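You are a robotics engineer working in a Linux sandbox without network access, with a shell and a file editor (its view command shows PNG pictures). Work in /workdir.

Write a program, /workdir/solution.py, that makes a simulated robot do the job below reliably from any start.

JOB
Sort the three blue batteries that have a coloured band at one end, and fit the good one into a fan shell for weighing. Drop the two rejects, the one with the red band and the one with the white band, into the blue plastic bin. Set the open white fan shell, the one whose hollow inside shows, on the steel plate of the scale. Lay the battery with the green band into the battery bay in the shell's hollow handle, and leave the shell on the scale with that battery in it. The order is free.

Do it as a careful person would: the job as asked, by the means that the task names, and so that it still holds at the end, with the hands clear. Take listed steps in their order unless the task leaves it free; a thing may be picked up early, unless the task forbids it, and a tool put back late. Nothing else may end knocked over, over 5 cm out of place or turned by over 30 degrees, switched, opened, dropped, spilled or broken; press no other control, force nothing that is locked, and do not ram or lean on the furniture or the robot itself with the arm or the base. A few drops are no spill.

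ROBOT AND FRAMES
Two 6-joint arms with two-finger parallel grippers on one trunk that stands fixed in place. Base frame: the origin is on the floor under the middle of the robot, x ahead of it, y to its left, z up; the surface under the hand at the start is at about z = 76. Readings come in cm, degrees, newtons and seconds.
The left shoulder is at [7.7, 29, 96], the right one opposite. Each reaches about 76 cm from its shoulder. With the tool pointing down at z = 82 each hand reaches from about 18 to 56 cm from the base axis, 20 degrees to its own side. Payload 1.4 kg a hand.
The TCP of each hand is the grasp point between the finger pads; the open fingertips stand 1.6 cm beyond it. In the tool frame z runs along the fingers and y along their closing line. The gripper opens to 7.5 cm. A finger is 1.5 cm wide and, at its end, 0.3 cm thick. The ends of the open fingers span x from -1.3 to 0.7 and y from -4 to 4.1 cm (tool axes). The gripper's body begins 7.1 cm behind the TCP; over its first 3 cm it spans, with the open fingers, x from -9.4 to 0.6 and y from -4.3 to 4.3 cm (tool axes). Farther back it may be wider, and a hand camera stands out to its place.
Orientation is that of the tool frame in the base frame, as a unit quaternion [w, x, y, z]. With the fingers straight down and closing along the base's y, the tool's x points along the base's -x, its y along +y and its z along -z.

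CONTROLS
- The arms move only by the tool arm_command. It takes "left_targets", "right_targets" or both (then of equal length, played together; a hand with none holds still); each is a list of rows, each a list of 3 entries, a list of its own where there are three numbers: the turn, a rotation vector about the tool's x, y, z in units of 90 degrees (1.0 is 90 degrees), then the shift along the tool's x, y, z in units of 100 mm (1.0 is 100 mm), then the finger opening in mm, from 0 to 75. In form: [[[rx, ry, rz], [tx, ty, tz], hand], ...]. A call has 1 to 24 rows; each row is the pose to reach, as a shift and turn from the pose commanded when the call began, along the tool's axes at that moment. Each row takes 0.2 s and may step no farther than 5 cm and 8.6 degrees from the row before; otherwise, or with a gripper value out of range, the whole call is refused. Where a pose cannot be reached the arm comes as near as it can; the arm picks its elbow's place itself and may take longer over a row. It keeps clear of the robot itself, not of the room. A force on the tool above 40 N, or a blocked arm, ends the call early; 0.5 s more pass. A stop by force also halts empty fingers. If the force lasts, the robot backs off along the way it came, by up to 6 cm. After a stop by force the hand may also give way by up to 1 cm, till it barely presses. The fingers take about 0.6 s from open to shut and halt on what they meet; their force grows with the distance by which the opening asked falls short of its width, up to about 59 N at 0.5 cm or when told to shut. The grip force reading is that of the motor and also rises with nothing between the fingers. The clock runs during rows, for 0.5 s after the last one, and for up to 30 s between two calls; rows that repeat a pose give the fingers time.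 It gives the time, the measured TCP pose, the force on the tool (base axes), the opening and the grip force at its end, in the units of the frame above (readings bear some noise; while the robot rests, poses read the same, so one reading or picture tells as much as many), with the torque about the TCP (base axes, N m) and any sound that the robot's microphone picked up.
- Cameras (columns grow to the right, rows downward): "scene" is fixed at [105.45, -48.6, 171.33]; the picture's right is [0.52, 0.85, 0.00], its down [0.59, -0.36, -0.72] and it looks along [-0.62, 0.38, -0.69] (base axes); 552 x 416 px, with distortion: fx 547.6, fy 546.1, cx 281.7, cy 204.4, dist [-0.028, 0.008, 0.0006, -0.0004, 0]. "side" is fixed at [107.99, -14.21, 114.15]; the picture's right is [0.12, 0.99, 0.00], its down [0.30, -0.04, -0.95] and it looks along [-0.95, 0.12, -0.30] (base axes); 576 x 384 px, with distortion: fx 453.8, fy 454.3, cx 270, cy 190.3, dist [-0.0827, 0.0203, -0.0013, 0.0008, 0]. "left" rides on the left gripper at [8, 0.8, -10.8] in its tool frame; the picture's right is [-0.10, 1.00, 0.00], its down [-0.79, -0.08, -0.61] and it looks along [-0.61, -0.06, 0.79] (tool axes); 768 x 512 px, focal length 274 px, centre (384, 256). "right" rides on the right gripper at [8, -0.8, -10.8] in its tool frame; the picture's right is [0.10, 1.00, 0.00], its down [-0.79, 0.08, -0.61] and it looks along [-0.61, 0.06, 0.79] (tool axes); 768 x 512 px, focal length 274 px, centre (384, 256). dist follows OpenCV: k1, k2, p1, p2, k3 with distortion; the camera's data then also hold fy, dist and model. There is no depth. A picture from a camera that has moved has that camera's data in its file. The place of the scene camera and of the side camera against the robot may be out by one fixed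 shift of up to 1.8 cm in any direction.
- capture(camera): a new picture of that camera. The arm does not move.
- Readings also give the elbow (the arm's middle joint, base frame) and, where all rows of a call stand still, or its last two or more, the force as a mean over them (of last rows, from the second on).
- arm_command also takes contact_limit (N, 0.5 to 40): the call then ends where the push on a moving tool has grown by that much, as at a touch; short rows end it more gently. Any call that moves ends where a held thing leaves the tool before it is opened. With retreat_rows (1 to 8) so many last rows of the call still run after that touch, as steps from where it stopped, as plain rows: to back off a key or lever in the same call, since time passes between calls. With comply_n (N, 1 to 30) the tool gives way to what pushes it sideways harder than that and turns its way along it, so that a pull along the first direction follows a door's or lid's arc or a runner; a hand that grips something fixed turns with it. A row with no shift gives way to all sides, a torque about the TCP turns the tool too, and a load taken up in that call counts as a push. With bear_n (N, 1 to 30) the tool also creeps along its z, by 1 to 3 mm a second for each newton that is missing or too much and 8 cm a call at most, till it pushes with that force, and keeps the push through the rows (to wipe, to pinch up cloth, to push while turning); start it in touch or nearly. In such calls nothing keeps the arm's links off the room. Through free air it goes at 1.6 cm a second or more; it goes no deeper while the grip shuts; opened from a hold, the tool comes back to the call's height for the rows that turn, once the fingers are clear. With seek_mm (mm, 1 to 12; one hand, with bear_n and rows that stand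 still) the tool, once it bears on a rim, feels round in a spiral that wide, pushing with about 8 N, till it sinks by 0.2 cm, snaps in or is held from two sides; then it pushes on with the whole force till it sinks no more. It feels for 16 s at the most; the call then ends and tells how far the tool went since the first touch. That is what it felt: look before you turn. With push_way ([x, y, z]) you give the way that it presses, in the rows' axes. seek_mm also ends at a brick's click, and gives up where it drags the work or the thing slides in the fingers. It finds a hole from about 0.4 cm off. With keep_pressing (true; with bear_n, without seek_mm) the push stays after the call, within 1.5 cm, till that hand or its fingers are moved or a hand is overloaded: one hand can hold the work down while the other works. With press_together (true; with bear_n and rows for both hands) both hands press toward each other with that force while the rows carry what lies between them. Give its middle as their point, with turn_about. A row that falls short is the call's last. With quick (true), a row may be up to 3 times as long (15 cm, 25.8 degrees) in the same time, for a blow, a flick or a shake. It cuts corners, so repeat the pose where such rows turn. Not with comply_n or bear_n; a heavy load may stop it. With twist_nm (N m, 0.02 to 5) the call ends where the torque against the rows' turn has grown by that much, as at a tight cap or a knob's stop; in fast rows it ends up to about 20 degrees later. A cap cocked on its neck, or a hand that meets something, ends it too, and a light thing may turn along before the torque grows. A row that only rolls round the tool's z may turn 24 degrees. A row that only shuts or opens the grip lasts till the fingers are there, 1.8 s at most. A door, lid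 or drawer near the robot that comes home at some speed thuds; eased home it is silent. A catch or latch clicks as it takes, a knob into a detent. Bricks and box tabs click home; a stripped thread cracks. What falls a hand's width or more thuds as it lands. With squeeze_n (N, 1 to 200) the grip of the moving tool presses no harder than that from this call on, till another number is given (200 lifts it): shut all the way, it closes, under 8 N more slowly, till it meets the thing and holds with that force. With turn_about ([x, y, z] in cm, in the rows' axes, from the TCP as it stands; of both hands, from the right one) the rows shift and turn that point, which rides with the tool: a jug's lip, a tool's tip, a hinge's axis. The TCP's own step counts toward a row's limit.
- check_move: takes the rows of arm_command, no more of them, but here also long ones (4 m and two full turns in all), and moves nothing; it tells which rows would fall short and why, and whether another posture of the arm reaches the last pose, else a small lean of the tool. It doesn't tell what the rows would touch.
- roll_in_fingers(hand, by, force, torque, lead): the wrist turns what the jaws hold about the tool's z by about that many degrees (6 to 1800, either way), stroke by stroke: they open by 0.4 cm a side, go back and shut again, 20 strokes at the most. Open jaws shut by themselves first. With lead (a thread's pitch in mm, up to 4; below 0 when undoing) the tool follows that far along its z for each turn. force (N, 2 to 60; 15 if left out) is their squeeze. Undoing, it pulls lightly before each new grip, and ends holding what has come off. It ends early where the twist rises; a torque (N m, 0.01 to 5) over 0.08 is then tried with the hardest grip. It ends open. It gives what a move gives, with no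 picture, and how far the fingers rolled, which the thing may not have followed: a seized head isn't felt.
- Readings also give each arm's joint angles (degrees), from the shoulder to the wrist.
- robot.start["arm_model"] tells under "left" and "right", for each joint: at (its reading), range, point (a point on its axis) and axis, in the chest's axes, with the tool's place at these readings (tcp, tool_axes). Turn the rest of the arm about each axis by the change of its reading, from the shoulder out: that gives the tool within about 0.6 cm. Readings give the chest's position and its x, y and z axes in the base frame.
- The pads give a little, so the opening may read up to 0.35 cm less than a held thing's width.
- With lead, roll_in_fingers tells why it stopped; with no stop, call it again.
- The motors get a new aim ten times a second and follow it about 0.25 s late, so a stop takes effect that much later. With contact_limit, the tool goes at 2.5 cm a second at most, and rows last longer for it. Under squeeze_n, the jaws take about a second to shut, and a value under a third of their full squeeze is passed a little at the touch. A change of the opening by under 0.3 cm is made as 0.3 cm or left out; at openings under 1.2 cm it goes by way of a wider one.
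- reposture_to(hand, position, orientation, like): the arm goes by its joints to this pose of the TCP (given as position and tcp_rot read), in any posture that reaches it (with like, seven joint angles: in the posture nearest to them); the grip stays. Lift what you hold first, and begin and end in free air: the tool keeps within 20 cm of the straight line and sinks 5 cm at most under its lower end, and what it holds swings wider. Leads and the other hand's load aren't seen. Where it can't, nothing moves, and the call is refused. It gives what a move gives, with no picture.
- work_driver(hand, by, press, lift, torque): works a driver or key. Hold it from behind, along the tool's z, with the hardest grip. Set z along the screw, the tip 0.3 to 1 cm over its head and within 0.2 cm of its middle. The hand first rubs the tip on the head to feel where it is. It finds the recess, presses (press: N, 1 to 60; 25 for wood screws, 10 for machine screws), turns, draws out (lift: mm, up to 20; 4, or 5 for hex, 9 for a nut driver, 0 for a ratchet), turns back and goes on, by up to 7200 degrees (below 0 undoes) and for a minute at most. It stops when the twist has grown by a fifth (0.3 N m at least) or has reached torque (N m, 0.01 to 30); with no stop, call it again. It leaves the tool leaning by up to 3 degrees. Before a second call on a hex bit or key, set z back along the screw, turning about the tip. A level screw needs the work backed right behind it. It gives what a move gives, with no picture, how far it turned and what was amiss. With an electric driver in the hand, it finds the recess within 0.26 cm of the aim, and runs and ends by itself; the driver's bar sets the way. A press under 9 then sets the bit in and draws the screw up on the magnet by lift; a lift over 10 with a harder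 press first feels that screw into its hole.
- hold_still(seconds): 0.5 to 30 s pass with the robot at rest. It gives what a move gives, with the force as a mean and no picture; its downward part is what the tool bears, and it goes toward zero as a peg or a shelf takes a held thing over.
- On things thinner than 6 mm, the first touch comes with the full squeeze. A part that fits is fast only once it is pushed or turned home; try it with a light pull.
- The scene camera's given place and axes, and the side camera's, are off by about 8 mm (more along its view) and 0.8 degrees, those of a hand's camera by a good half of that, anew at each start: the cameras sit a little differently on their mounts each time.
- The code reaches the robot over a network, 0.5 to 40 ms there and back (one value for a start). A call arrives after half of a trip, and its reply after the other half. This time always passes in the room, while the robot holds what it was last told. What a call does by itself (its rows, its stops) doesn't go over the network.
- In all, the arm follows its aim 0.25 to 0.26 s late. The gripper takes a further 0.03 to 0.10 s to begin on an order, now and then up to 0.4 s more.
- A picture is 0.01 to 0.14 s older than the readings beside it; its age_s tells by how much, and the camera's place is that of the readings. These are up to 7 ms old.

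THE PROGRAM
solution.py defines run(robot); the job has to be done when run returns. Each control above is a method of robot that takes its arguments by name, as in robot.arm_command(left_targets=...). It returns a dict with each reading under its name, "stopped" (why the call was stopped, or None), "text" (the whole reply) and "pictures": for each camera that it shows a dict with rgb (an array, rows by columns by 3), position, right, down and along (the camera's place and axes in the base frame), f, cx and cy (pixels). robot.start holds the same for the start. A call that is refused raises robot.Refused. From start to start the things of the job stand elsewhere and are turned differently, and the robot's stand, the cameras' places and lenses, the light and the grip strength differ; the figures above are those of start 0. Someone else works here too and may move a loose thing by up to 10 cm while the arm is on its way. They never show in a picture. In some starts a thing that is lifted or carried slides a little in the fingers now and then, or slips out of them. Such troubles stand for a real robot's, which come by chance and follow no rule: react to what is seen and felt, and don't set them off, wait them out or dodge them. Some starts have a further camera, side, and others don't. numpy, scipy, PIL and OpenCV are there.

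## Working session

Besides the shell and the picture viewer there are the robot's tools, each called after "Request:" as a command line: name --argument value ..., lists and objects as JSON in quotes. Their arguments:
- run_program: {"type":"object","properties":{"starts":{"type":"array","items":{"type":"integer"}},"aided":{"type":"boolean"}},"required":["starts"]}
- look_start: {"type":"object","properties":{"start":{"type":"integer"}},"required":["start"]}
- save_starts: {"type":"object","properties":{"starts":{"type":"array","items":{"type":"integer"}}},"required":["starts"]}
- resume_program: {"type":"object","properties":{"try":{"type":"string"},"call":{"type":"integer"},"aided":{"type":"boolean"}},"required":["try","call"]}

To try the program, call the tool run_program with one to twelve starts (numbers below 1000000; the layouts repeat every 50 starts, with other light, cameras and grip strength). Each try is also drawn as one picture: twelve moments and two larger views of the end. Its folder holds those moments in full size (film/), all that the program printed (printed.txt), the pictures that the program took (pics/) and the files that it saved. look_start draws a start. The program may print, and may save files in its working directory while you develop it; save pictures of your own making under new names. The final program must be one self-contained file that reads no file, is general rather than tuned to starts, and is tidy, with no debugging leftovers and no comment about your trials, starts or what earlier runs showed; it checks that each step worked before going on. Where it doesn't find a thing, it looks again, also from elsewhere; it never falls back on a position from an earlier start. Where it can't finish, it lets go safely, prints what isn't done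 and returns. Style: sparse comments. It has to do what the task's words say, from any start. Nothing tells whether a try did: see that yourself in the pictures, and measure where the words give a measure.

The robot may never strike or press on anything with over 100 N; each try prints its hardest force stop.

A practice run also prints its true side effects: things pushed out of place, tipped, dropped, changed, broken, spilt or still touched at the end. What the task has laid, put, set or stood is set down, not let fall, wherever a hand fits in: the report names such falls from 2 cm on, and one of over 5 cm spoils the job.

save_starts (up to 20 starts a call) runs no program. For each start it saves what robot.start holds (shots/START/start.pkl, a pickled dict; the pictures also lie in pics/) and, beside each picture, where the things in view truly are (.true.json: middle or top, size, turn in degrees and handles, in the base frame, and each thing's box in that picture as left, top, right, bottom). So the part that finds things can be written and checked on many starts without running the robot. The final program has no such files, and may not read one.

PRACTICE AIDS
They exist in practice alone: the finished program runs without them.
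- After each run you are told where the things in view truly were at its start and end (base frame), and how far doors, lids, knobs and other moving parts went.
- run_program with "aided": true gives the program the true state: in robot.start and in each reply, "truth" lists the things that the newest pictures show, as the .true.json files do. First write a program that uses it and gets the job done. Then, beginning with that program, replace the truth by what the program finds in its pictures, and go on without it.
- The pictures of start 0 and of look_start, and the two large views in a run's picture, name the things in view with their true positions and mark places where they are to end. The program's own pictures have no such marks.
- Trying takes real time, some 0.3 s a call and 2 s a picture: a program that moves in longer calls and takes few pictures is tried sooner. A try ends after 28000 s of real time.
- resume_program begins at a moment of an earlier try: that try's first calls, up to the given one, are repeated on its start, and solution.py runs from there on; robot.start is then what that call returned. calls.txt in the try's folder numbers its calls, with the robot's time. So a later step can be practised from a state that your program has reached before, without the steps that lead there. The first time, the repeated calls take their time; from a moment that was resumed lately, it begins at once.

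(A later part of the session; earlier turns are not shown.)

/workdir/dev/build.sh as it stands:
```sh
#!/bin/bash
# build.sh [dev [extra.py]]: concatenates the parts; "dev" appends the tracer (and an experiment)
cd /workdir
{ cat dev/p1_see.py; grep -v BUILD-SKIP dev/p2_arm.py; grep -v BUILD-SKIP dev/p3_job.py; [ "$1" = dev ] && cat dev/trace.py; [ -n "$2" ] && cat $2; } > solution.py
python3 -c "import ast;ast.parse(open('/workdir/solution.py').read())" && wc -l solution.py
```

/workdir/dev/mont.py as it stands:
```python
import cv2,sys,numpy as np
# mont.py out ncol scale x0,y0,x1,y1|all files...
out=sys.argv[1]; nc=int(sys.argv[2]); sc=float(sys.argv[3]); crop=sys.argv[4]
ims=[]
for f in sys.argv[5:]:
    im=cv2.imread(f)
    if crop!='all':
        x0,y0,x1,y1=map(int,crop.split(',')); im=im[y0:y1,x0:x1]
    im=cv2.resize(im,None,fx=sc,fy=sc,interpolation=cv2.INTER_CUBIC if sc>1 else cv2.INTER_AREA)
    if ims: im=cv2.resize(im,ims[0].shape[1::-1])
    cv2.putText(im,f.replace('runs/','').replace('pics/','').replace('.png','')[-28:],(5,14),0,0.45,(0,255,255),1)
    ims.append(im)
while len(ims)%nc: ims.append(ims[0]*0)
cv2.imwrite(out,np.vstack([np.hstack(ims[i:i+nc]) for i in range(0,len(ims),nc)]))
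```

Request:
run_program --starts '[116,119,100,68]' --aided true

```text
start 116: the program ran to its end; ended at 32 s after 25 calls; force stops 0; side effects: shell left is still touched; cell red lead is still touched; picture: runs/021_start116/film.png
truly, at the start (base frame, cm): red-ringed battery middle [43.2, 2.9, 76.9], turned -65.0 degrees; parts bin middle [38.8, 22.1, 79.3], turned 136.0 degrees; white-ringed battery middle [23.7, 3.5, 76.9], turned 142.0 degrees; fan shell middle [50.3, -8.9, 77.3], turned -2.0 degrees; bench scale pan top [37.8, -27.0, 77.8], turned -90.0 degrees; green-ringed battery middle [24.2, -9.9, 76.9], turned -19.0 degrees; battery bay top [49.6, -8.3, 76.2], turned -2.0 degrees; battery lead middle [35.4, -12.4, 76.2]; bench scale middle [36.0, -27.0, 76.9], turned -90.0 degrees; bench scale tare button middle [27.4, -32.5, 77.9], slid to -0.0 (shut 0.0, open 0.2); battery lead middle [50.5, -6.3, 78.7]; fan wheel middle [57.3, -8.6, 77.2], turned to 0.0 degrees (shut 0.0, open 360.0); battery lead middle [14.1, 10.0, 71.7]
truly, at the end (base frame, cm): red-ringed battery middle [42.4, 2.3, 76.9], turned -57.0 degrees; parts bin middle [38.8, 22.1, 79.3], turned 136.0 degrees; white-ringed battery middle [23.7, 3.5, 76.9], turned 142.0 degrees; fan shell middle [38.4, -0.8, 83.9], turned 120.0 degrees; bench scale pan top [37.8, -27.0, 77.8], turned -90.0 degrees; green-ringed battery middle [24.2, -9.9, 76.9], turned -19.0 degrees; battery bay top [38.3, -1.7, 82.8], turned 120.0 degrees; battery lead middle [38.9, -3.2, 82.3]; red-ringed battery plug middle [35.2, -4.1, 81.8], turned -104.0 degrees; fan wheel middle [34.5, 4.9, 83.6], turned to 0.4 degrees (shut 0.0, open 360.0); green-ringed battery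 plug middle [31.6, -7.2, 76.2], turned 105.0 degrees; battery lead middle [35.4, -12.5, 76.2]; bench scale middle [36.0, -27.0, 76.9], turned -90.0 degrees; battery lead middle [14.1, 10.0, 71.7]; bench scale tare button middle [27.4, -32.5, 77.9], slid to -0.0 (shut 0.0, open 0.2)
truly, parts that move: bench scale tare button slides from 0 (shut) to 2 (open) mm: -0 at the start, -0 to -0 on the way, -0 at the end; fan wheel turns from 0 (shut) to 360 (open) degrees: 0 at the start, 0 to 0.4 on the way, 0.4 at the end
held 5.21 [ 1.35 -0.7   1.87] [-0.98 -0.01  0.18] [-0.18  0.07 -0.98]
y 5.21 16.6 [ 1.38 -0.68  1.88] [-0.98 -0.01  0.18] [-0.18  0.07 -0.98]
x 5.21 15.8 [ 1.45 -0.71  1.88] [-0.98 -0.01  0.18] [-0.18  0.07 -0.98]
z 5.21 15.9 [ 1.4  -0.7   1.86] [-0.98 -0.01  0.17] [-0.17  0.07 -0.98]
roll 5.17 16.2 [ 1.27 -0.76  1.94] [-0.98  0.04  0.18] [-0.18  0.04 -0.98]
setback: the right arm fell short

start 119: the program ran to its end; ended at 34 s after 26 calls; force stops 0; side effects: shell left is still touched; picture: runs/021_start119/film.png
truly, at the start (base frame, cm): red-ringed battery middle [22.2, 16.8, 76.9], turned -2.0 degrees; parts bin middle [41.8, 33.2, 79.3], turned -108.0 degrees; white-ringed battery middle [26.7, 8.9, 76.9], turned 25.0 degrees; fan shell middle [47.9, 6.2, 77.3], turned -100.0 degrees; bench scale pan top [37.8, -17.0, 77.8], turned -90.0 degrees; green-ringed battery middle [38.3, -1.2, 76.9], turned -138.0 degrees; battery bay top [48.6, 6.8, 76.2], turned -100.0 degrees; battery lead middle [30.8, -9.8, 76.2]; battery lead middle [34.6, 17.0, 76.3]; battery lead middle [37.7, 15.5, 76.3]; bench scale middle [36.0, -17.0, 76.9], turned -90.0 degrees; bench scale tare button middle [27.4, -22.5, 77.9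], slid to -0.0 (shut 0.0, open 0.2); fan wheel middle [47.3, -0.7, 77.2], turned to 0.0 degrees (shut 0.0, open 360.0)
truly, at the end (base frame, cm): red-ringed battery middle [22.2, 16.8, 76.9], turned -2.0 degrees; parts bin middle [41.8, 33.2, 79.3], turned -108.0 degrees; white-ringed battery middle [26.7, 8.9, 76.9], turned 25.0 degrees; fan shell middle [48.9, 10.8, 84.2], turned -108.0 degrees; bench scale pan top [37.8, -17.0, 77.8], turned -90.0 degrees; green-ringed battery middle [38.3, -1.2, 76.9], turned -138.0 degrees; battery bay top [49.6, 11.3, 83.1], turned -108.0 degrees; fan wheel middle [47.2, 4.0, 83.9], turned to 0.2 degrees (shut 0.0, open 360.0); battery lead middle [37.7, 15.5, 76.3]; white-ringed battery plug middle [34.9, 16.7, 76.2], turned -135.0 degrees; battery lead middle [34.6, 17.0, 76.3]; red-ringed battery plug middle [31.0, 19.2, 76.2], turned -159.0 degrees; battery lead middle [30.8, -9.8, 76.2]; bench scale middle [36.0, -17.0, 76.9], turned -90.0 degrees; bench scale tare button middle [27.4, -22.5, 77.9], slid to -0.0 (shut 0.0, open 0.2)
truly, parts that move: bench scale tare button slides from 0 (shut) to 2 (open) mm: -0 at the start, -0 to -0 on the way, -0 at the end; fan wheel turns from 0 (shut) to 360 (open) degrees: 0 at the start, 0 to 0.2 on the way, 0.2 at the end
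held 5.46 [-2.97  0.67  3.34] [ 0.94  0.02 -0.34] [-0.33 -0.1  -0.94]
y 5.46 16.0 [-2.96  0.71  3.35] [ 0.94  0.02 -0.34] [-0.33 -0.1  -0.94]
x 5.46 16.2 [-3.02  0.66  3.28] [ 0.94  0.02 -0.34] [-0.33 -0.1  -0.94]
z 5.46 16.6 [-2.94  0.7   3.3 ] [ 0.94  0.02 -0.34] [-0.33 -0.1  -0.94]
roll 5.46 15.9 [-3.02  0.69  3.33] [ 0.94  0.02 -0.34] [-0.33 -0.1  -0.94]
setback: the right arm fell short

start 100: the program ran to its end; ended at 50 s after 36 calls; force stops 0; side effects: none; picture: runs/021_start100/film.png
truly, at the start (base frame, cm): red-ringed battery middle [26.7, 11.9, 76.9], turned -147.0 degrees; parts bin middle [46.2, 17.7, 79.3], turned 7.0 degrees; white-ringed battery middle [30.8, -7.1, 76.9], turned -138.0 degrees; fan shell middle [51.5, -4.1, 77.3], turned -116.0 degrees; bench scale pan top [37.8, -27.0, 77.8], turned -90.0 degrees; green-ringed battery middle [38.8, -6.2, 76.9], turned -160.0 degrees; battery bay top [52.3, -3.7, 76.2], turned -116.0 degrees; battery lead middle [28.4, -10.1, 77.0]; red-ringed battery plug middle [20.8, 4.9, 76.8], turned 58.0 degrees; battery lead middle [22.2, -16.6, 76.2]; battery lead middle [16.8, 4.6, 75.3]; bench scale middle [36.0, -27.0, 76.9], turned -90.0 degrees; bench scale tare button middle [27.4, -32.5, 77.9], slid to -0.0 (shut 0.0, open 0.2); fan wheel middle [49.0, -10.6, 77.2], turned to -0.0 degrees (shut 0.0, open 360.0)
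truly, at the end (base frame, cm): red-ringed battery middle [26.7, 11.9, 76.9], turned -147.0 degrees; parts bin middle [46.2, 17.7, 79.3], turned 7.0 degrees; white-ringed battery middle [30.8, -7.1, 76.9], turned -138.0 degrees; fan shell middle [51.6, -4.2, 77.3], turned -116.0 degrees; bench scale pan top [37.8, -27.0, 77.8], turned -90.0 degrees; green-ringed battery middle [38.8, -6.2, 76.9], turned -160.0 degrees; battery bay top [52.4, -3.8, 76.2], turned -116.0 degrees; fan wheel middle [49.1, -10.7, 77.2], turned to -0.3 degrees (shut 0.0, open 360.0); green-ringed battery plug middle [34.8, -12.9, 76.2], turned -36.0 degrees; battery lead middle [28.4, -10.1, 77.0]; bench scale middle [36.0, -27.0, 76.9], turned -90.0 degrees; battery lead middle [22.2, -16.6, 76.2]; bench scale tare button middle [27.4, -32.5, 77.9], slid to -0.0 (shut 0.0, open 0.2); red-ringed battery plug middle [20.8, 4.9, 76.8], turned 58.0 degrees; battery lead middle [16.8, 4.6, 75.3]
truly, parts that move: bench scale tare button slides from 0 (shut) to 2 (open) mm: -0 at the start, -0 to -0 on the way, -0 at the end; fan wheel turns from 0 (shut) to 360 (open) degrees: -0 at the start, -0.3 to -0 on the way, -0.3 at the end
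held 5.4 [-3.19  0.65  3.3 ] [ 0.94 -0.   -0.34] [-0.34 -0.05 -0.94]
y 5.4 16.6 [-3.16  0.63  3.31] [ 0.94 -0.01 -0.34] [-0.34 -0.05 -0.94]
x 5.4 16.4 [-3.13  0.7   3.24] [ 0.94 -0.   -0.34] [-0.34 -0.05 -0.94]
z 5.4 17.1 [-3.14  0.61  3.31] [ 0.94 -0.   -0.34] [-0.34 -0.05 -0.94]
roll 5.4 16.9 [-3.17  0.64  3.31] [ 0.94 -0.   -0.34] [-0.34 -0.05 -0.94]

start 68: the program ran to its end; ended at 48 s after 35 calls; force stops 0; side effects: none; picture: runs/021_start68/film.png
truly, at the start (base frame, cm): red-ringed battery middle [34.1, 8.4, 76.9], turned 177.0 degrees; parts bin middle [47.8, 20.6, 79.3], turned 111.0 degrees; white-ringed battery middle [37.6, 0.1, 76.9], turned -149.0 degrees; fan shell middle [54.8, -1.8, 77.3], turned -23.0 degrees; bench scale pan top [42.8, -27.0, 77.8], turned -90.0 degrees; green-ringed battery middle [43.8, -13.0, 76.9], turned -175.0 degrees; battery bay top [54.3, -1.0, 76.2], turned -23.0 degrees; battery lead middle [27.3, -7.7, 76.2]; battery lead middle [21.8, 8.4, 75.2]; battery lead middle [32.6, -15.3, 76.2]; bench scale tare button middle [32.4, -32.5, 77.9], slid to -0.0 (shut 0.0, open 0.2); bench scale middle [41.0, -27.0, 76.9], turned -90.0 degrees; fan wheel middle [61.4, -4.0, 77.2], turned to 0.0 degrees (shut 0.0, open 360.0)
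truly, at the end (base frame, cm): red-ringed battery middle [34.1, 8.4, 76.9], turned 177.0 degrees; parts bin middle [47.8, 20.6, 79.3], turned 111.0 degrees; white-ringed battery middle [37.6, 0.1, 76.9], turned -149.0 degrees; fan shell middle [49.7, 3.3, 77.3], turned -28.0 degrees; bench scale pan top [42.8, -27.0, 77.8], turned -90.0 degrees; green-ringed battery middle [43.8, -13.0, 76.9], turned -175.0 degrees; battery bay top [49.4, 4.2, 76.2], turned -28.0 degrees; fan wheel middle [56.1, 0.5, 77.2], turned to -0.1 degrees (shut 0.0, open 360.0); battery lead middle [27.3, -7.7, 76.2]; battery lead middle [32.6, -15.3, 76.2]; battery lead middle [21.8, 8.4, 75.2]; bench scale middle [41.0, -27.0, 76.9], turned -90.0 degrees; bench scale tare button middle [32.4, -32.5, 77.9], slid to -0.0 (shut 0.0, open 0.2)
truly, parts that move: bench scale tare button slides from 0 (shut) to 2 (open) mm: -0 at the start, -0 to -0 on the way, -0 at the end; fan wheel turns from 0 (shut) to 360 (open) degrees: 0 at the start, -0.1 to 0 on the way, -0.1 at the end
held 5.16 [ 1.24 -0.82  2.16] [-0.94  0.    0.34] [-0.33  0.16 -0.93]
y 5.16 16.0 [ 1.31 -0.91  2.2 ] [-0.94  0.    0.34] [-0.33  0.16 -0.93]
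x 5.16 15.9 [ 1.3  -0.86  2.15] [-0.94  0.    0.34] [-0.33  0.16 -0.93]
z 5.16 16.2 [ 1.24 -0.84  2.14] [-0.94  0.    0.34] [-0.33  0.16 -0.93]
roll 5.16 16.2 [ 1.33 -0.95  2.23] [-0.94 -0.    0.34] [-0.34  0.16 -0.93]
```

```bash
cd /workdir; dev/build.sh dev; ls runs/020_start76/film | tail -4; python3 dev/mont.py /tmp/m.png 3 0.9 all $(for s in 76 71 74 52 53 69; do ls runs/020_start$s/pics/*scene.png | tail -1; done)
```

```text
1333 solution.py
08_117s.png
09_139s.png
10_160s.png
11_172s.png
```

View /tmp/m.png

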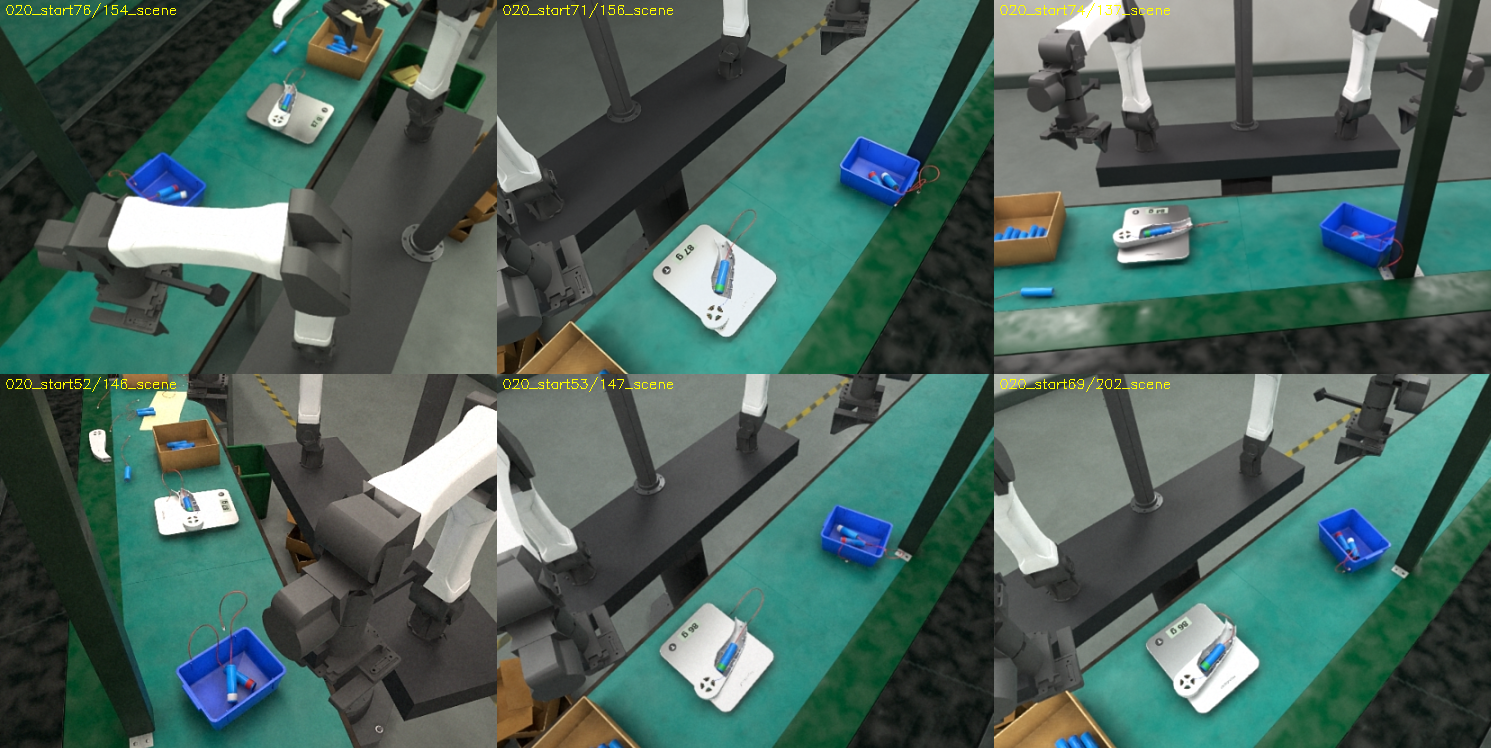

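Request:
run_program --starts '[77,78,79,81,82,83,84,85,88,139,109,112]' --aided true

```text
start 77: the program ran to its end; ended at 175 s after 118 calls; force stops 0; side effects: none; picture: runs/022_start77/film.png
truly, at the start (base frame, cm): red-ringed battery middle [23.9, 11.4, 76.9], turned 67.0 degrees; parts bin middle [43.8, 24.5, 79.3], turned -110.0 degrees; white-ringed battery middle [27.2, 2.4, 76.9], turned 116.0 degrees; fan shell middle [46.7, -6.0, 77.3], turned 79.0 degrees; bench scale pan top [37.8, -27.0, 77.8], turned -90.0 degrees; green-ringed battery middle [27.2, -12.2, 76.9], turned 141.0 degrees; battery bay top [46.0, -6.5, 76.2], turned 79.0 degrees; white-ringed battery plug middle [19.2, 10.5, 76.1], turned -42.0 degrees; green-ringed battery plug middle [19.3, -12.2, 76.1], turned -94.0 degrees; battery lead middle [19.2, 11.5, 74.6]; red-ringed battery plug middle [24.8, 20.4, 76.2], turned -90.0 degrees; bench scale middle [36.0, -27.0, 76.9], turned -90.0 degrees; battery lead middle [28.1, 23.0, 76.2]; battery lead middle [17.6, -6.1, 75.4]; bench scale tare button middle [27.4, -32.5, 77.9], slid to -0.0 (shut 0.0, open 0.2); fan wheel middle [47.4, 1.0, 77.2], turned to 0.0 degrees (shut 0.0, open 360.0)
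truly, at the end (base frame, cm): red-ringed battery middle [44.1, 25.5, 77.3], turned 11.0 degrees; parts bin middle [43.8, 24.5, 79.3], turned -110.0 degrees; white-ringed battery middle [46.4, 23.0, 78.3], turned 101.0 degrees; fan shell middle [37.6, -27.0, 79.1], turned 101.0 degrees; bench scale pan top [37.8, -27.0, 77.8], turned -90.0 degrees; green-ringed battery middle [37.4, -27.8, 78.9], turned -79.0 degrees; battery bay top [37.2, -27.8, 78.0], turned 101.0 degrees; battery lead middle [28.7, -36.2, 78.1]; battery lead middle [40.7, 33.4, 81.5]; bench scale tare button middle [27.4, -32.5, 77.9], slid to -0.0 (shut 0.0, open 0.2); green-ringed battery plug middle [18.9, -43.1, 75.9], turned 180.0 degrees; bench scale middle [36.0, -27.0, 76.9], turned -90.0 degrees; coiled-lead battery middle [36.1, -54.0, 77.3], turned 0.0 degrees; coiled-lead battery middle [34.6, -56.1, 77.3], turned 180.0 degrees; coiled-lead battery middle [33.7, -58.1, 77.3], turned 0.0 degrees; fan wheel middle [35.7, -20.3, 79.0], turned to 0.2 degrees (shut 0.0, open 360.0)
truly, parts that move: bench scale tare button slides from 0 (shut) to 2 (open) mm: -0 at the start, -0 to -0 on the way, -0 at the end; fan wheel turns from 0 (shut) to 360 (open) degrees: 0 at the start, 0 to 0.2 on the way, 0.2 at the end

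start 78: the program ran to its end; ended at 180 s after 133 calls; force stops 0; side effects: none; picture: runs/022_start78/film.png
truly, at the start (base frame, cm): red-ringed battery middle [33.0, 23.3, 76.9], turned 40.0 degrees; parts bin middle [47.5, 26.1, 79.3], turned -173.0 degrees; white-ringed battery middle [29.7, -8.6, 76.9], turned 84.0 degrees; fan shell middle [53.2, -14.3, 77.3], turned 89.0 degrees; bench scale pan top [37.8, -22.0, 77.8], turned -90.0 degrees; green-ringed battery middle [37.1, -5.6, 76.9], turned -116.0 degrees; battery bay top [52.7, -15.0, 76.2], turned 89.0 degrees; battery lead middle [33.2, -16.4, 76.2]; bench scale middle [36.0, -22.0, 76.9], turned -90.0 degrees; bench scale tare button middle [27.4, -27.5, 77.9], slid to -0.0 (shut 0.0, open 0.2); battery lead middle [29.8, 4.3, 76.2]; battery lead middle [36.7, 33.7, 77.1]; fan wheel middle [52.8, -7.3, 77.2], turned to 0.0 degrees (shut 0.0, open 360.0); coiled-lead battery middle [33.7, -53.1, 77.3], turned 0.0 degrees
truly, at the end (base frame, cm): red-ringed battery middle [47.6, 23.7, 77.3], turned -37.0 degrees; parts bin middle [47.6, 26.2, 79.3], turned -175.0 degrees; white-ringed battery middle [49.1, 30.0, 77.3], turned 153.0 degrees; fan shell middle [38.3, -21.7, 79.1], turned -80.0 degrees; bench scale pan top [37.8, -22.0, 77.8], turned -90.0 degrees; green-ringed battery middle [38.5, -20.4, 78.9], turned 103.0 degrees; battery bay top [38.7, -20.9, 78.0], turned -80.0 degrees; battery lead middle [41.0, 33.3, 83.6]; bench scale tare button middle [27.4, -27.5, 77.9], slid to -0.0 (shut 0.0, open 0.2); coiled-lead battery middle [36.1, -49.0, 77.3], turned 0.0 degrees; coiled-lead battery middle [34.6, -51.1, 77.3], turned 180.0 degrees; fan wheel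 middle [40.0, -28.4, 79.0], turned to -0.1 degrees (shut 0.0, open 360.0); coiled-lead battery middle [33.7, -53.1, 77.3], turned 0.0 degrees; small carton middle [33.5, -55.5, 79.8], turned -88.0 degrees; coiled-lead battery middle [35.8, -55.2, 77.3], turned 180.0 degrees; coiled-lead battery middle [34.9, -57.2, 77.3], turned 0.0 degrees
truly, parts that move: bench scale tare button slides from 0 (shut) to 2 (open) mm: -0 at the start, -0 to -0 on the way, -0 at the end; fan wheel turns from 0 (shut) to 360 (open) degrees: 0 at the start, -0.1 to 0 on the way, -0.1 at the end

start 79: the program ran to its end; ended at 181 s after 140 calls; force stops 0; side effects: none; picture: runs/022_start79/film.png
truly, at the start (base frame, cm): red-ringed battery middle [33.4, 9.5, 76.9], turned -20.0 degrees; parts bin middle [40.2, 23.9, 79.3], turned -161.0 degrees; white-ringed battery middle [23.3, 4.1, 76.9], turned 134.0 degrees; fan shell middle [50.1, -11.2, 77.3], turned 167.0 degrees; bench scale pan top [37.8, -27.0, 77.8], turned -90.0 degrees; green-ringed battery middle [32.0, -13.4, 76.9], turned -102.0 degrees; battery bay top [50.6, -11.9, 76.2], turned 167.0 degrees; bench scale middle [36.0, -27.0, 76.9], turned -90.0 degrees; bench scale tare button middle [27.4, -32.5, 77.9], slid to -0.0 (shut 0.0, open 0.2); fan wheel middle [43.2, -10.2, 77.2], turned to -0.0 degrees (shut 0.0, open 360.0); battery lead middle [14.7, 11.9, 71.7]; battery lead middle [45.3, 6.1, 76.2]
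truly, at the end (base frame, cm): red-ringed battery middle [41.1, 24.5, 77.3], turned -41.0 degrees; parts bin middle [40.2, 23.9, 79.3], turned -161.0 degrees; white-ringed battery middle [38.5, 22.5, 77.3], turned 126.0 degrees; fan shell middle [37.4, -26.6, 79.1], turned -89.0 degrees; bench scale pan top [37.8, -27.0, 77.8], turned -90.0 degrees; green-ringed battery middle [37.9, -25.5, 78.9], turned 96.0 degrees; battery bay top [37.9, -25.9, 78.0], turned -89.0 degrees; battery lead middle [32.0, 29.5, 83.0]; bench scale tare button middle [27.4, -32.5, 77.9], slid to -0.0 (shut 0.0, open 0.2); fan wheel middle [38.0, -33.6, 79.0], turned to -0.3 degrees (shut 0.0, open 360.0); bench scale middle [36.0, -27.0, 76.9], turned -90.0 degrees; coiled-lead battery middle [36.1, -54.0, 77.3], turned 0.0 degrees; coiled-lead battery middle [34.6, -56.1, 77.3], turned 180.0 degrees; coiled-lead battery middle [33.7, -58.1, 77.3], turned 0.0 degrees; small carton middle [33.5, -60.5, 79.8], turned -88.0 degrees; coiled-lead battery middle [35.8, -60.2, 77.3], turned 180.0 degrees
truly, parts that move: bench scale tare button slides from 0 (shut) to 2 (open) mm: -0 at the start, -0 to -0 on the way, -0 at the end; fan wheel turns from 0 (shut) to 360 (open) degrees: -0 at the start, -0.3 to 0.4 on the way, -0.3 at the end

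start 81: the program ran to its end; ended at 175 s after 137 calls; force stops 0; side effects: none; picture: runs/022_start81/film.png
truly, at the start (base frame, cm): red-ringed battery middle [43.7, 3.1, 76.9], turned 100.0 degrees; parts bin middle [46.1, 24.4, 79.3], turned 26.0 degrees; white-ringed battery middle [36.4, -1.4, 76.9], turned 121.0 degrees; fan shell middle [55.9, -0.6, 77.3], turned 71.0 degrees; bench scale pan top [42.8, -27.0, 77.8], turned -90.0 degrees; green-ringed battery middle [44.4, -7.2, 76.9], turned -60.0 degrees; battery bay top [55.2, -1.1, 76.2], turned 71.0 degrees; battery lead middle [28.7, 8.9, 76.2]; battery lead middle [36.6, 11.4, 77.1]; bench scale tare button middle [32.4, -32.5, 77.9], slid to -0.0 (shut 0.0, open 0.2); bench scale middle [41.0, -27.0, 76.9], turned -90.0 degrees; battery lead middle [51.3, -16.4, 76.2]; fan wheel middle [57.7, 6.1, 77.2], turned to 0.0 degrees (shut 0.0, open 360.0)
truly, at the end (base frame, cm): red-ringed battery middle [46.6, 24.4, 77.3], turned 128.0 degrees; parts bin middle [46.1, 24.4, 79.3], turned 26.0 degrees; white-ringed battery middle [45.3, 21.7, 77.3], turned 116.0 degrees; fan shell middle [42.9, -27.1, 79.1], turned -69.0 degrees; bench scale pan top [42.8, -27.0, 77.8], turned -90.0 degrees; green-ringed battery middle [43.0, -25.8, 78.9], turned 114.0 degrees; battery bay top [43.2, -26.3, 78.0], turned -69.0 degrees; battery lead middle [38.8, 28.5, 83.1]; bench scale tare button middle [32.4, -32.5, 77.9], slid to -0.0 (shut 0.0, open 0.2); battery lead middle [41.8, 29.6, 82.8]; fan wheel middle [45.9, -33.4, 79.0], turned to 0.2 degrees (shut 0.0, open 360.0); bench scale middle [41.0, -27.0, 76.9], turned -90.0 degrees; coiled-lead battery middle [41.1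, -54.0, 77.3], turned 0.0 degrees; coiled-lead battery middle [39.7, -56.0, 77.3], turned 180.0 degrees; coiled-lead battery middle [38.8, -58.1, 77.3], turned 0.0 degrees; small carton middle [38.5, -60.5, 79.8], turned -88.0 degrees
truly, parts that move: bench scale tare button slides from 0 (shut) to 2 (open) mm: -0 at the start, -0 to -0 on the way, -0 at the end; fan wheel turns from 0 (shut) to 360 (open) degrees: 0 at the start, 0 to 0.4 on the way, 0.2 at the end

start 82: the program ran to its end; ended at 218 s after 124 calls; force stops 0; side effects: none; picture: runs/022_start82/film.png
truly, at the start (base frame, cm): red-ringed battery middle [36.3, 4.6, 76.9], turned -56.0 degrees; parts bin middle [46.8, 29.8, 79.3], turned 39.0 degrees; white-ringed battery middle [28.9, -0.8, 76.9], turned 156.0 degrees; fan shell middle [50.8, 5.3, 77.3], turned 138.0 degrees; bench scale pan top [37.8, -22.0, 77.8], turned -90.0 degrees; green-ringed battery middle [40.7, -9.4, 76.9], turned 149.0 degrees; battery bay top [50.9, 4.5, 76.2], turned 138.0 degrees; bench scale middle [36.0, -22.0, 76.9], turned -90.0 degrees; battery lead middle [30.7, -4.2, 77.0]; bench scale tare button middle [27.4, -27.5, 77.9], slid to -0.0 (shut 0.0, open 0.2); fan wheel middle [45.2, 9.6, 77.2], turned to 0.0 degrees (shut 0.0, open 360.0); battery lead middle [43.8, -5.3, 76.2]; battery lead middle [16.8, 3.3, 74.7]; white-ringed battery plug middle [17.5, 0.1, 72.9], turned -10.0 degrees
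truly, at the end (base frame, cm): red-ringed battery middle [47.3, 27.6, 77.3], turned -21.0 degrees; parts bin middle [46.6, 29.6, 79.3], turned 37.0 degrees; white-ringed battery middle [48.3, 31.8, 77.3], turned 106.0 degrees; fan shell middle [37.9, -21.9, 79.1], turned 98.0 degrees; bench scale pan top [37.8, -22.0, 77.8], turned -90.0 degrees; green-ringed battery middle [37.6, -22.8, 78.9], turned -79.0 degrees; battery bay top [37.5, -22.6, 78.0], turned 98.0 degrees; battery lead middle [46.6, 38.3, 84.5]; battery lead middle [41.4, -33.0, 79.7]; coiled-lead battery middle [36.1, -49.0, 77.3], turned 0.0 degrees; bench scale tare button middle [27.4, -27.5, 77.9], slid to -0.0 (shut 0.0, open 0.2); coiled-lead battery middle [34.6, -51.1, 77.3], turned 180.0 degrees; coiled-lead battery middle [33.7, -53.1, 77.3], turned 0.0 degrees; small carton middle [33.5, -55.5, 79.8], turned -88.0 degrees; coiled-lead battery middle [35.8, -55.2, 77.3], turned 180.0 degrees; coiled-lead battery middle [34.9, -57.2, 77.3], turned 0.0 degrees
truly, parts that move: bench scale tare button slides from 0 (shut) to 2 (open) mm: -0 at the start, -0 to -0 on the way, -0 at the end; fan wheel turns from 0 (shut) to 360 (open) degrees: 0 at the start, 0 to 0.3 on the way, 0.3 at the end
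setback: a lead lies across the white-banded battery

start 83: the program ran to its end; ended at 571 s after 214 calls; force stops 0; side effects: none; picture: runs/022_start83/film.png
truly, at the start (base frame, cm): red-ringed battery middle [44.7, 20.2, 76.9], turned 54.0 degrees; parts bin middle [42.0, 33.4, 79.3], turned -94.0 degrees; white-ringed battery middle [27.9, 19.7, 76.9], turned 142.0 degrees; fan shell middle [54.4, 8.0, 77.3], turned -96.0 degrees; bench scale pan top [37.8, -22.0, 77.8], turned -90.0 degrees; green-ringed battery middle [30.8, -6.2, 76.9], turned 33.0 degrees; battery bay top [55.0, 8.6, 76.2], turned -96.0 degrees; battery lead middle [40.0, 17.0, 76.2]; battery lead middle [39.7, 1.0, 76.2]; battery lead middle [17.1, 26.6, 74.8]; white-ringed battery plug middle [17.1, 23.4, 72.9], turned -24.0 degrees; bench scale middle [36.0, -22.0, 76.9], turned -90.0 degrees; bench scale tare button middle [27.4, -27.5, 77.9], slid to -0.0 (shut 0.0, open 0.2); fan wheel middle [54.2, 1.0, 77.2], turned to 0.0 degrees (shut 0.0, open 360.0)
truly, at the end (base frame, cm): red-ringed battery middle [40.0, 32.3, 77.3], turned 24.0 degrees; parts bin middle [42.0, 33.4, 79.3], turned -94.0 degrees; white-ringed battery middle [40.6, 35.6, 78.3], turned -56.0 degrees; fan shell middle [54.4, 8.0, 77.3], turned -96.0 degrees; bench scale pan top [37.8, -22.0, 77.8], turned -90.0 degrees; green-ringed battery middle [30.8, -6.2, 76.9], turned 33.0 degrees; battery bay top [55.0, 8.6, 76.2], turned -96.0 degrees; battery lead middle [37.2, 30.1, 80.2]; coiled-lead battery middle [36.1, -49.0, 77.3], turned 0.0 degrees; coiled-lead battery middle [34.6, -51.1, 77.3], turned 180.0 degrees; bench scale tare button middle [27.4, -27.5,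 77.9], slid to -0.0 (shut 0.0, open 0.2); coiled-lead battery middle [33.7, -53.1, 77.3], turned 0.0 degrees; small carton middle [33.5, -55.5, 79.8], turned -88.0 degrees; coiled-lead battery middle [35.8, -55.2, 77.3], turned 180.0 degrees; coiled-lead battery middle [34.9, -57.2, 77.3], turned 0.0 degrees; battery lead middle [49.3, 27.4, 82.3]
truly, parts that move: bench scale tare button slides from 0 (shut) to 2 (open) mm: -0 at the start, -0 to -0 on the way, -0 at the end; fan wheel turns from 0 (shut) to 360 (open) degrees: 0 at the start, 0 to 0 on the way, 0 at the end
setback: no steady approach to the fan shell
setback: no steady approach to the fan shell
setback: no steady approach to the fan shell
setback: no steady approach to the fan shell
setback: no steady approach to the fan shell
setback: no steady approach to the fan shell
setback: no steady approach to the fan shell
not done: the fan shell is not on the scale
not done: the green-banded battery is not in the battery bay

start 84: the program ran to its end; ended at 184 s after 152 calls; force stops 0; side effects: none; picture: runs/022_start84/film.png
truly, at the start (base frame, cm): red-ringed battery middle [41.5, 14.6, 76.9], turned -114.0 degrees; parts bin middle [42.9, 30.9, 79.3], turned 39.0 degrees; white-ringed battery middle [34.7, -2.8, 76.9], turned 116.0 degrees; fan shell middle [50.1, -1.8, 77.3], turned -63.0 degrees; bench scale pan top [37.8, -27.0, 77.8], turned -90.0 degrees; green-ringed battery middle [41.7, -15.2, 76.9], turned -1.0 degrees; battery bay top [50.3, -1.0, 76.2], turned -63.0 degrees; battery lead middle [28.0, 8.2, 76.2]; bench scale middle [36.0, -27.0, 76.9], turned -90.0 degrees; white-ringed battery plug middle [26.9, 5.4, 76.2], turned -44.0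 degrees; bench scale tare button middle [27.4, -32.5, 77.9], slid to -0.0 (shut 0.0, open 0.2); battery lead middle [42.5, 3.4, 76.6]; battery lead middle [53.1, -14.1, 76.2]; fan wheel middle [53.7, -7.8, 77.2], turned to -0.0 degrees (shut 0.0, open 360.0)
truly, at the end (base frame, cm): red-ringed battery middle [43.3, 30.2, 77.3], turned -76.0 degrees; parts bin middle [42.9, 30.9, 79.3], turned 39.0 degrees; white-ringed battery middle [40.6, 29.4, 77.3], turned -69.0 degrees; fan shell middle [38.0, -27.2, 79.1], turned -59.0 degrees; bench scale pan top [37.8, -27.0, 77.8], turned -90.0 degrees; green-ringed battery middle [37.6, -26.0, 79.1], turned 121.0 degrees; battery bay top [38.1, -26.3, 78.0], turned -59.0 degrees; bench scale tare button middle [27.4, -32.5, 77.9], slid to -0.0 (shut 0.0, open 0.2); fan wheel middle [42.0, -32.9, 79.0], turned to -0.0 degrees (shut 0.0, open 360.0); bench scale middle [36.0, -27.0, 76.9], turned -90.0 degrees; coiled-lead battery middle [36.1, -54.0, 77.3], turned 0.0 degrees; battery lead middle [45.4, 24.1, 83.9]; coiled-lead battery middle [34.6, -56.1, 77.3], turned 180.0 degrees; battery lead middle [44.4, 22.2, 83.3]; coiled-lead battery middle [33.7, -58.1, 77.3], turned 0.0 degrees; small carton middle [33.5, -60.5, 79.8], turned -88.0 degrees
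truly, parts that move: bench scale tare button slides from 0 (shut) to 2 (open) mm: -0 at the start, -0 to -0 on the way, -0 at the end; fan wheel turns from 0 (shut) to 360 (open) degrees: -0 at the start, -0 to -0 on the way, -0 at the end

start 85: the program ran to its end; ended at 170 s after 123 calls; force stops 0; side effects: none; picture: runs/022_start85/film.png
truly, at the start (base frame, cm): red-ringed battery middle [37.8, 5.1, 76.9], turned -110.0 degrees; parts bin middle [49.9, 22.6, 79.3], turned 156.0 degrees; white-ringed battery middle [28.6, 15.5, 76.9], turned -77.0 degrees; fan shell middle [54.5, -4.2, 77.3], turned 152.0 degrees; bench scale pan top [42.8, -22.0, 77.8], turned -90.0 degrees; green-ringed battery middle [33.5, 5.3, 76.9], turned -92.0 degrees; battery bay top [54.8, -5.0, 76.2], turned 152.0 degrees; battery lead middle [34.4, -6.8, 76.3]; battery lead middle [34.4, -6.1, 76.3]; battery lead middle [32.8, 3.3, 76.2]; bench scale tare button middle [32.4, -27.5, 77.9], slid to -0.0 (shut 0.0, open 0.2); bench scale middle [41.0, -22.0, 76.9], turned -90.0 degrees; fan wheel middle [48.1, -1.5, 77.2], turned to 0.0 degrees (shut 0.0, open 360.0)
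truly, at the end (base frame, cm): red-ringed battery middle [49.8, 24.0, 77.3], turned 38.0 degrees; parts bin middle [49.9, 22.6, 79.3], turned 156.0 degrees; white-ringed battery middle [51.9, 23.0, 77.3], turned 45.0 degrees; fan shell middle [43.4, -22.0, 79.1], turned -90.0 degrees; bench scale pan top [42.8, -22.0, 77.8], turned -90.0 degrees; green-ringed battery middle [43.8, -20.5, 78.9], turned 92.0 degrees; battery bay top [44.0, -21.3, 78.0], turned -90.0 degrees; bench scale tare button middle [32.4, -27.5, 77.9], slid to -0.0 (shut 0.0, open 0.2); coiled-lead battery middle [41.1, -49.0, 77.3], turned 0.0 degrees; coiled-lead battery middle [39.6, -51.1, 77.3], turned 180.0 degrees; fan wheel middle [44.0, -29.0, 79.0], turned to -0.0 degrees (shut 0.0, open 360.0); coiled-lead battery middle [38.7, -53.1, 77.3], turned 0.0 degrees; small carton middle [38.5, -55.5, 79.8], turned -88.0 degrees; coiled-lead battery middle [40.8, -55.2, 77.3], turned 180.0 degrees; coiled-lead battery middle [39.9, -57.2, 77.3], turned 0.0 degrees; bench scale middle [41.0, -22.0, 76.9], turned -90.0 degrees
truly, parts that move: bench scale tare button slides from 0 (shut) to 2 (open) mm: -0 at the start, -0 to -0 on the way, -0 at the end; fan wheel turns from 0 (shut) to 360 (open) degrees: 0 at the start, -0.1 to 0 on the way, -0 at the end

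start 88: the program ran to its end; ended at 199 s after 113 calls; force stops 0; side effects: none; picture: runs/022_start88/film.png
truly, at the start (base frame, cm): red-ringed battery middle [30.7, 12.1, 76.9], turned -65.0 degrees; parts bin middle [45.4, 23.9, 79.4], turned 133.0 degrees; white-ringed battery middle [25.5, 3.0, 76.9], turned 98.0 degrees; fan shell middle [45.3, 2.0, 77.3], turned -105.0 degrees; bench scale pan top [37.8, -27.0, 77.8], turned -90.0 degrees; green-ringed battery middle [27.9, -10.4, 76.9], turned -178.0 degrees; battery bay top [46.0, 2.5, 76.2], turned -105.0 degrees; battery lead middle [22.6, 15.5, 76.2]; green-ringed battery plug middle [21.9, -15.5, 76.5], turned -53.0 degrees; white-ringed battery plug middle [20.6, 13.2, 76.2], turned -63.0 degrees; bench scale middle [36.0, -27.0, 76.9], turned -90.0 degrees; bench scale tare button middle [27.4, -32.5, 77.9], slid to -0.0 (shut 0.0, open 0.2); battery lead middle [36.6, 1.2, 76.2]; battery lead middle [16.7, -11.9, 75.2]; fan wheel middle [44.1, -4.9, 77.2], turned to 0.0 degrees (shut 0.0, open 360.0)
truly, at the end (base frame, cm): red-ringed battery middle [44.7, 21.9, 77.4], turned -99.0 degrees; parts bin middle [45.4, 23.9, 79.4], turned 133.0 degrees; white-ringed battery middle [48.4, 23.8, 77.5], turned 85.0 degrees; fan shell middle [38.1, -27.2, 79.1], turned 99.0 degrees; bench scale pan top [37.8, -27.0, 77.8], turned -90.0 degrees; green-ringed battery middle [37.6, -28.6, 78.9], turned -81.0 degrees; battery bay top [37.7, -28.0, 78.0], turned 99.0 degrees; battery lead middle [39.8, -39.5, 80.0]; bench scale tare button middle [27.4, -32.5, 77.9], slid to -0.0 (shut 0.0, open 0.2); battery lead middle [46.8, 32.8, 82.8]; bench scale middle [36.0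, -27.0, 76.9], turned -90.0 degrees; coiled-lead battery middle [36.1, -54.0, 77.3], turned 0.0 degrees; coiled-lead battery middle [34.6, -56.1, 77.3], turned 180.0 degrees; fan wheel middle [36.5, -20.4, 79.0], turned to 0.1 degrees (shut 0.0, open 360.0); coiled-lead battery middle [33.7, -58.1, 77.3], turned 0.0 degrees; small carton middle [33.5, -60.5, 79.8], turned -88.0 degrees
truly, parts that move: bench scale tare button slides from 0 (shut) to 2 (open) mm: -0 at the start, -0 to -0 on the way, -0 at the end; fan wheel turns from 0 (shut) to 360 (open) degrees: 0 at the start, 0 to 0.1 on the way, 0.1 at the end

start 139: the program ran to its end; ended at 158 s after 117 calls; force stops 0; side effects: none; picture: runs/022_start139/film.png
truly, at the start (base frame, cm): red-ringed battery middle [44.9, 3.8, 76.9], turned 57.0 degrees; parts bin middle [48.2, 26.3, 79.3], turned -108.0 degrees; white-ringed battery middle [31.1, 11.2, 76.9], turned -91.0 degrees; fan shell middle [60.9, -0.8, 77.3], turned -58.0 degrees; bench scale pan top [47.8, -22.0, 77.8], turned -90.0 degrees; green-ringed battery middle [40.4, -5.3, 76.9], turned -159.0 degrees; battery bay top [61.0, 0.1, 76.2], turned -58.0 degrees; battery lead middle [30.3, -10.6, 76.1]; battery lead middle [32.1, -1.6, 76.2]; bench scale tare button middle [37.4, -27.5, 77.9], slid to -0.0 (shut 0.0, open 0.2); bench scale middle [46.0, -22.0, 76.9], turned -90.0 degrees; battery lead middle [49.4, 14.6, 77.3]; fan wheel middle [65.1, -6.4, 77.2], turned to 0.0 degrees (shut 0.0, open 360.0)
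truly, at the end (base frame, cm): red-ringed battery middle [48.6, 27.0, 77.3], turned 19.0 degrees; parts bin middle [48.2, 26.3, 79.3], turned -108.0 degrees; white-ringed battery middle [50.0, 23.9, 77.3], turned 34.0 degrees; fan shell middle [48.3, -22.1, 79.1], turned -80.0 degrees; bench scale pan top [47.8, -22.0, 77.8], turned -90.0 degrees; green-ringed battery middle [48.6, -21.2, 78.9], turned 103.0 degrees; battery bay top [48.7, -21.3, 78.0], turned -80.0 degrees; bench scale tare button middle [37.4, -27.5, 77.9], slid to -0.0 (shut 0.0, open 0.2); coiled-lead battery middle [44.6, -51.1, 77.3], turned 180.0 degrees; coiled-lead battery middle [46.1, -49.0, 77.3], turned 0.0 degrees; coiled-lead battery middle [43.7, -53.1, 77.3], turned 0.0 degrees; small carton middle [43.5, -55.5, 79.8], turned -88.0 degrees; coiled-lead battery middle [45.8, -55.2, 77.3], turned 180.0 degrees; fan wheel middle [50.0, -28.8, 79.0], turned to 1.6 degrees (shut 0.0, open 360.0); coiled-lead battery middle [44.9, -57.2, 77.3], turned 0.0 degrees; coiled-lead battery middle [43.4, -59.3, 77.3], turned 180.0 degrees
truly, parts that move: bench scale tare button slides from 0 (shut) to 2 (open) mm: -0 at the start, -0 to -0 on the way, -0 at the end; fan wheel turns from 0 (shut) to 360 (open) degrees: 0 at the start, 0 to 2.4 on the way, 1.6 at the end
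setback: the fan shell has moved

start 109: the program ran to its end; ended at 160 s after 128 calls; force stops 0; side effects: none; picture: runs/022_start109/film.png
truly, at the start (base frame, cm): red-ringed battery middle [40.6, -1.5, 76.9], turned -34.0 degrees; parts bin middle [47.9, 24.6, 79.3], turned -51.0 degrees; white-ringed battery middle [32.7, 15.4, 76.9], turned 167.0 degrees; fan shell middle [63.8, -0.7, 77.3], turned 82.0 degrees; bench scale pan top [47.8, -22.0, 77.8], turned -90.0 degrees; green-ringed battery middle [51.8, -0.6, 76.9], turned 80.0 degrees; battery bay top [63.2, -1.4, 76.2], turned 82.0 degrees; battery lead middle [21.3, 17.3, 71.7]; bench scale tare button middle [37.4, -27.5, 77.9], slid to -0.0 (shut 0.0, open 0.2); bench scale middle [46.0, -22.0, 76.9], turned -90.0 degrees; battery lead middle [52.5, 10.8, 76.2]; battery lead middle [51.2, -7.8, 76.2]; fan wheel middle [64.2, 6.2, 77.2], turned to 0.0 degrees (shut 0.0, open 360.0)
truly, at the end (base frame, cm): red-ringed battery middle [47.7, 25.1, 77.3], turned 3.0 degrees; parts bin middle [47.9, 24.6, 79.3], turned -50.0 degrees; white-ringed battery middle [47.1, 22.4, 78.3], turned 70.0 degrees; fan shell middle [47.9, -21.8, 79.1], turned 101.0 degrees; bench scale pan top [47.8, -22.0, 77.8], turned -90.0 degrees; green-ringed battery middle [47.4, -22.1, 78.9], turned -76.0 degrees; battery bay top [47.4, -22.6, 78.0], turned 101.0 degrees; bench scale tare button middle [37.4, -27.5, 77.9], slid to -0.0 (shut 0.0, open 0.2); battery lead middle [49.6, 34.1, 82.5]; coiled-lead battery middle [44.6, -51.1, 77.3], turned 180.0 degrees; coiled-lead battery middle [46.1, -49.0, 77.3], turned 0.0 degrees; coiled-lead battery middle [43.7, -53.1, 77.3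], turned 0.0 degrees; small carton middle [43.5, -55.5, 79.8], turned -88.0 degrees; coiled-lead battery middle [45.8, -55.2, 77.3], turned 180.0 degrees; coiled-lead battery middle [44.9, -57.2, 77.3], turned 0.0 degrees; battery lead middle [53.1, -33.2, 78.9]
truly, parts that move: bench scale tare button slides from 0 (shut) to 2 (open) mm: -0 at the start, -0 to -0 on the way, -0 at the end; fan wheel turns from 0 (shut) to 360 (open) degrees: 0 at the start, 0 to 3.2 on the way, 3.1 at the end

start 112: the program ran to its end; ended at 196 s after 140 calls; force stops 0; side effects: none; picture: runs/022_start112/film.png
truly, at the start (base frame, cm): red-ringed battery middle [26.9, 21.8, 76.9], turned -132.0 degrees; parts bin middle [45.3, 30.9, 79.3], turned 178.0 degrees; white-ringed battery middle [37.9, 0.8, 76.9], turned 98.0 degrees; fan shell middle [50.8, 8.5, 77.3], turned -39.0 degrees; bench scale pan top [37.8, -22.0, 77.8], turned -90.0 degrees; green-ringed battery middle [45.7, -6.2, 76.9], turned 174.0 degrees; battery bay top [50.6, 9.4, 76.2], turned -39.0 degrees; battery lead middle [34.9, 13.3, 76.2]; red-ringed battery plug middle [23.2, 13.5, 76.2], turned 71.0 degrees; battery lead middle [34.3, -6.2, 76.2]; battery lead middle [19.2, 12.1, 76.0]; bench scale middle [36.0, -22.0, 76.9], turned -90.0 degrees; bench scale tare button middle [27.4, -27.5, 77.9], slid to -0.0 (shut 0.0, open 0.2); fan wheel middle [56.5, 4.6, 77.2], turned to 0.0 degrees (shut 0.0, open 360.0)
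truly, at the end (base frame, cm): red-ringed battery middle [43.5, 31.8, 77.3], turned 73.0 degrees; parts bin middle [45.3, 30.9, 79.3], turned 178.0 degrees; white-ringed battery middle [49.4, 28.9, 77.3], turned 88.0 degrees; fan shell middle [38.7, -22.0, 79.1], turned -81.0 degrees; bench scale pan top [37.8, -22.0, 77.8], turned -90.0 degrees; green-ringed battery middle [38.9, -21.1, 78.9], turned 101.0 degrees; battery bay top [39.2, -21.2, 78.0], turned -81.0 degrees; bench scale tare button middle [27.4, -27.5, 77.9], slid to -0.0 (shut 0.0, open 0.2); coiled-lead battery middle [36.1, -49.0, 77.3], turned 0.0 degrees; coiled-lead battery middle [34.6, -51.1, 77.3], turned 180.0 degrees; fan wheel middle [40.4, -28.7, 79.0], turned to -0.3 degrees (shut 0.0, open 360.0); battery lead middle [44.5, 37.0, 79.4]; coiled-lead battery middle [33.7, -53.1, 77.3], turned 0.0 degrees; small carton middle [33.5, -55.5, 79.8], turned -88.0 degrees; coiled-lead battery middle [35.8, -55.2, 77.3], turned 180.0 degrees; coiled-lead battery middle [34.9, -57.2, 77.3], turned 0.0 degrees
truly, parts that move: bench scale tare button slides from 0 (shut) to 2 (open) mm: -0 at the start, -0 to -0 on the way, -0 at the end; fan wheel turns from 0 (shut) to 360 (open) degrees: 0 at the start, -0.3 to 0 on the way, -0.3 at the end
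setback: the fan shell has moved
```

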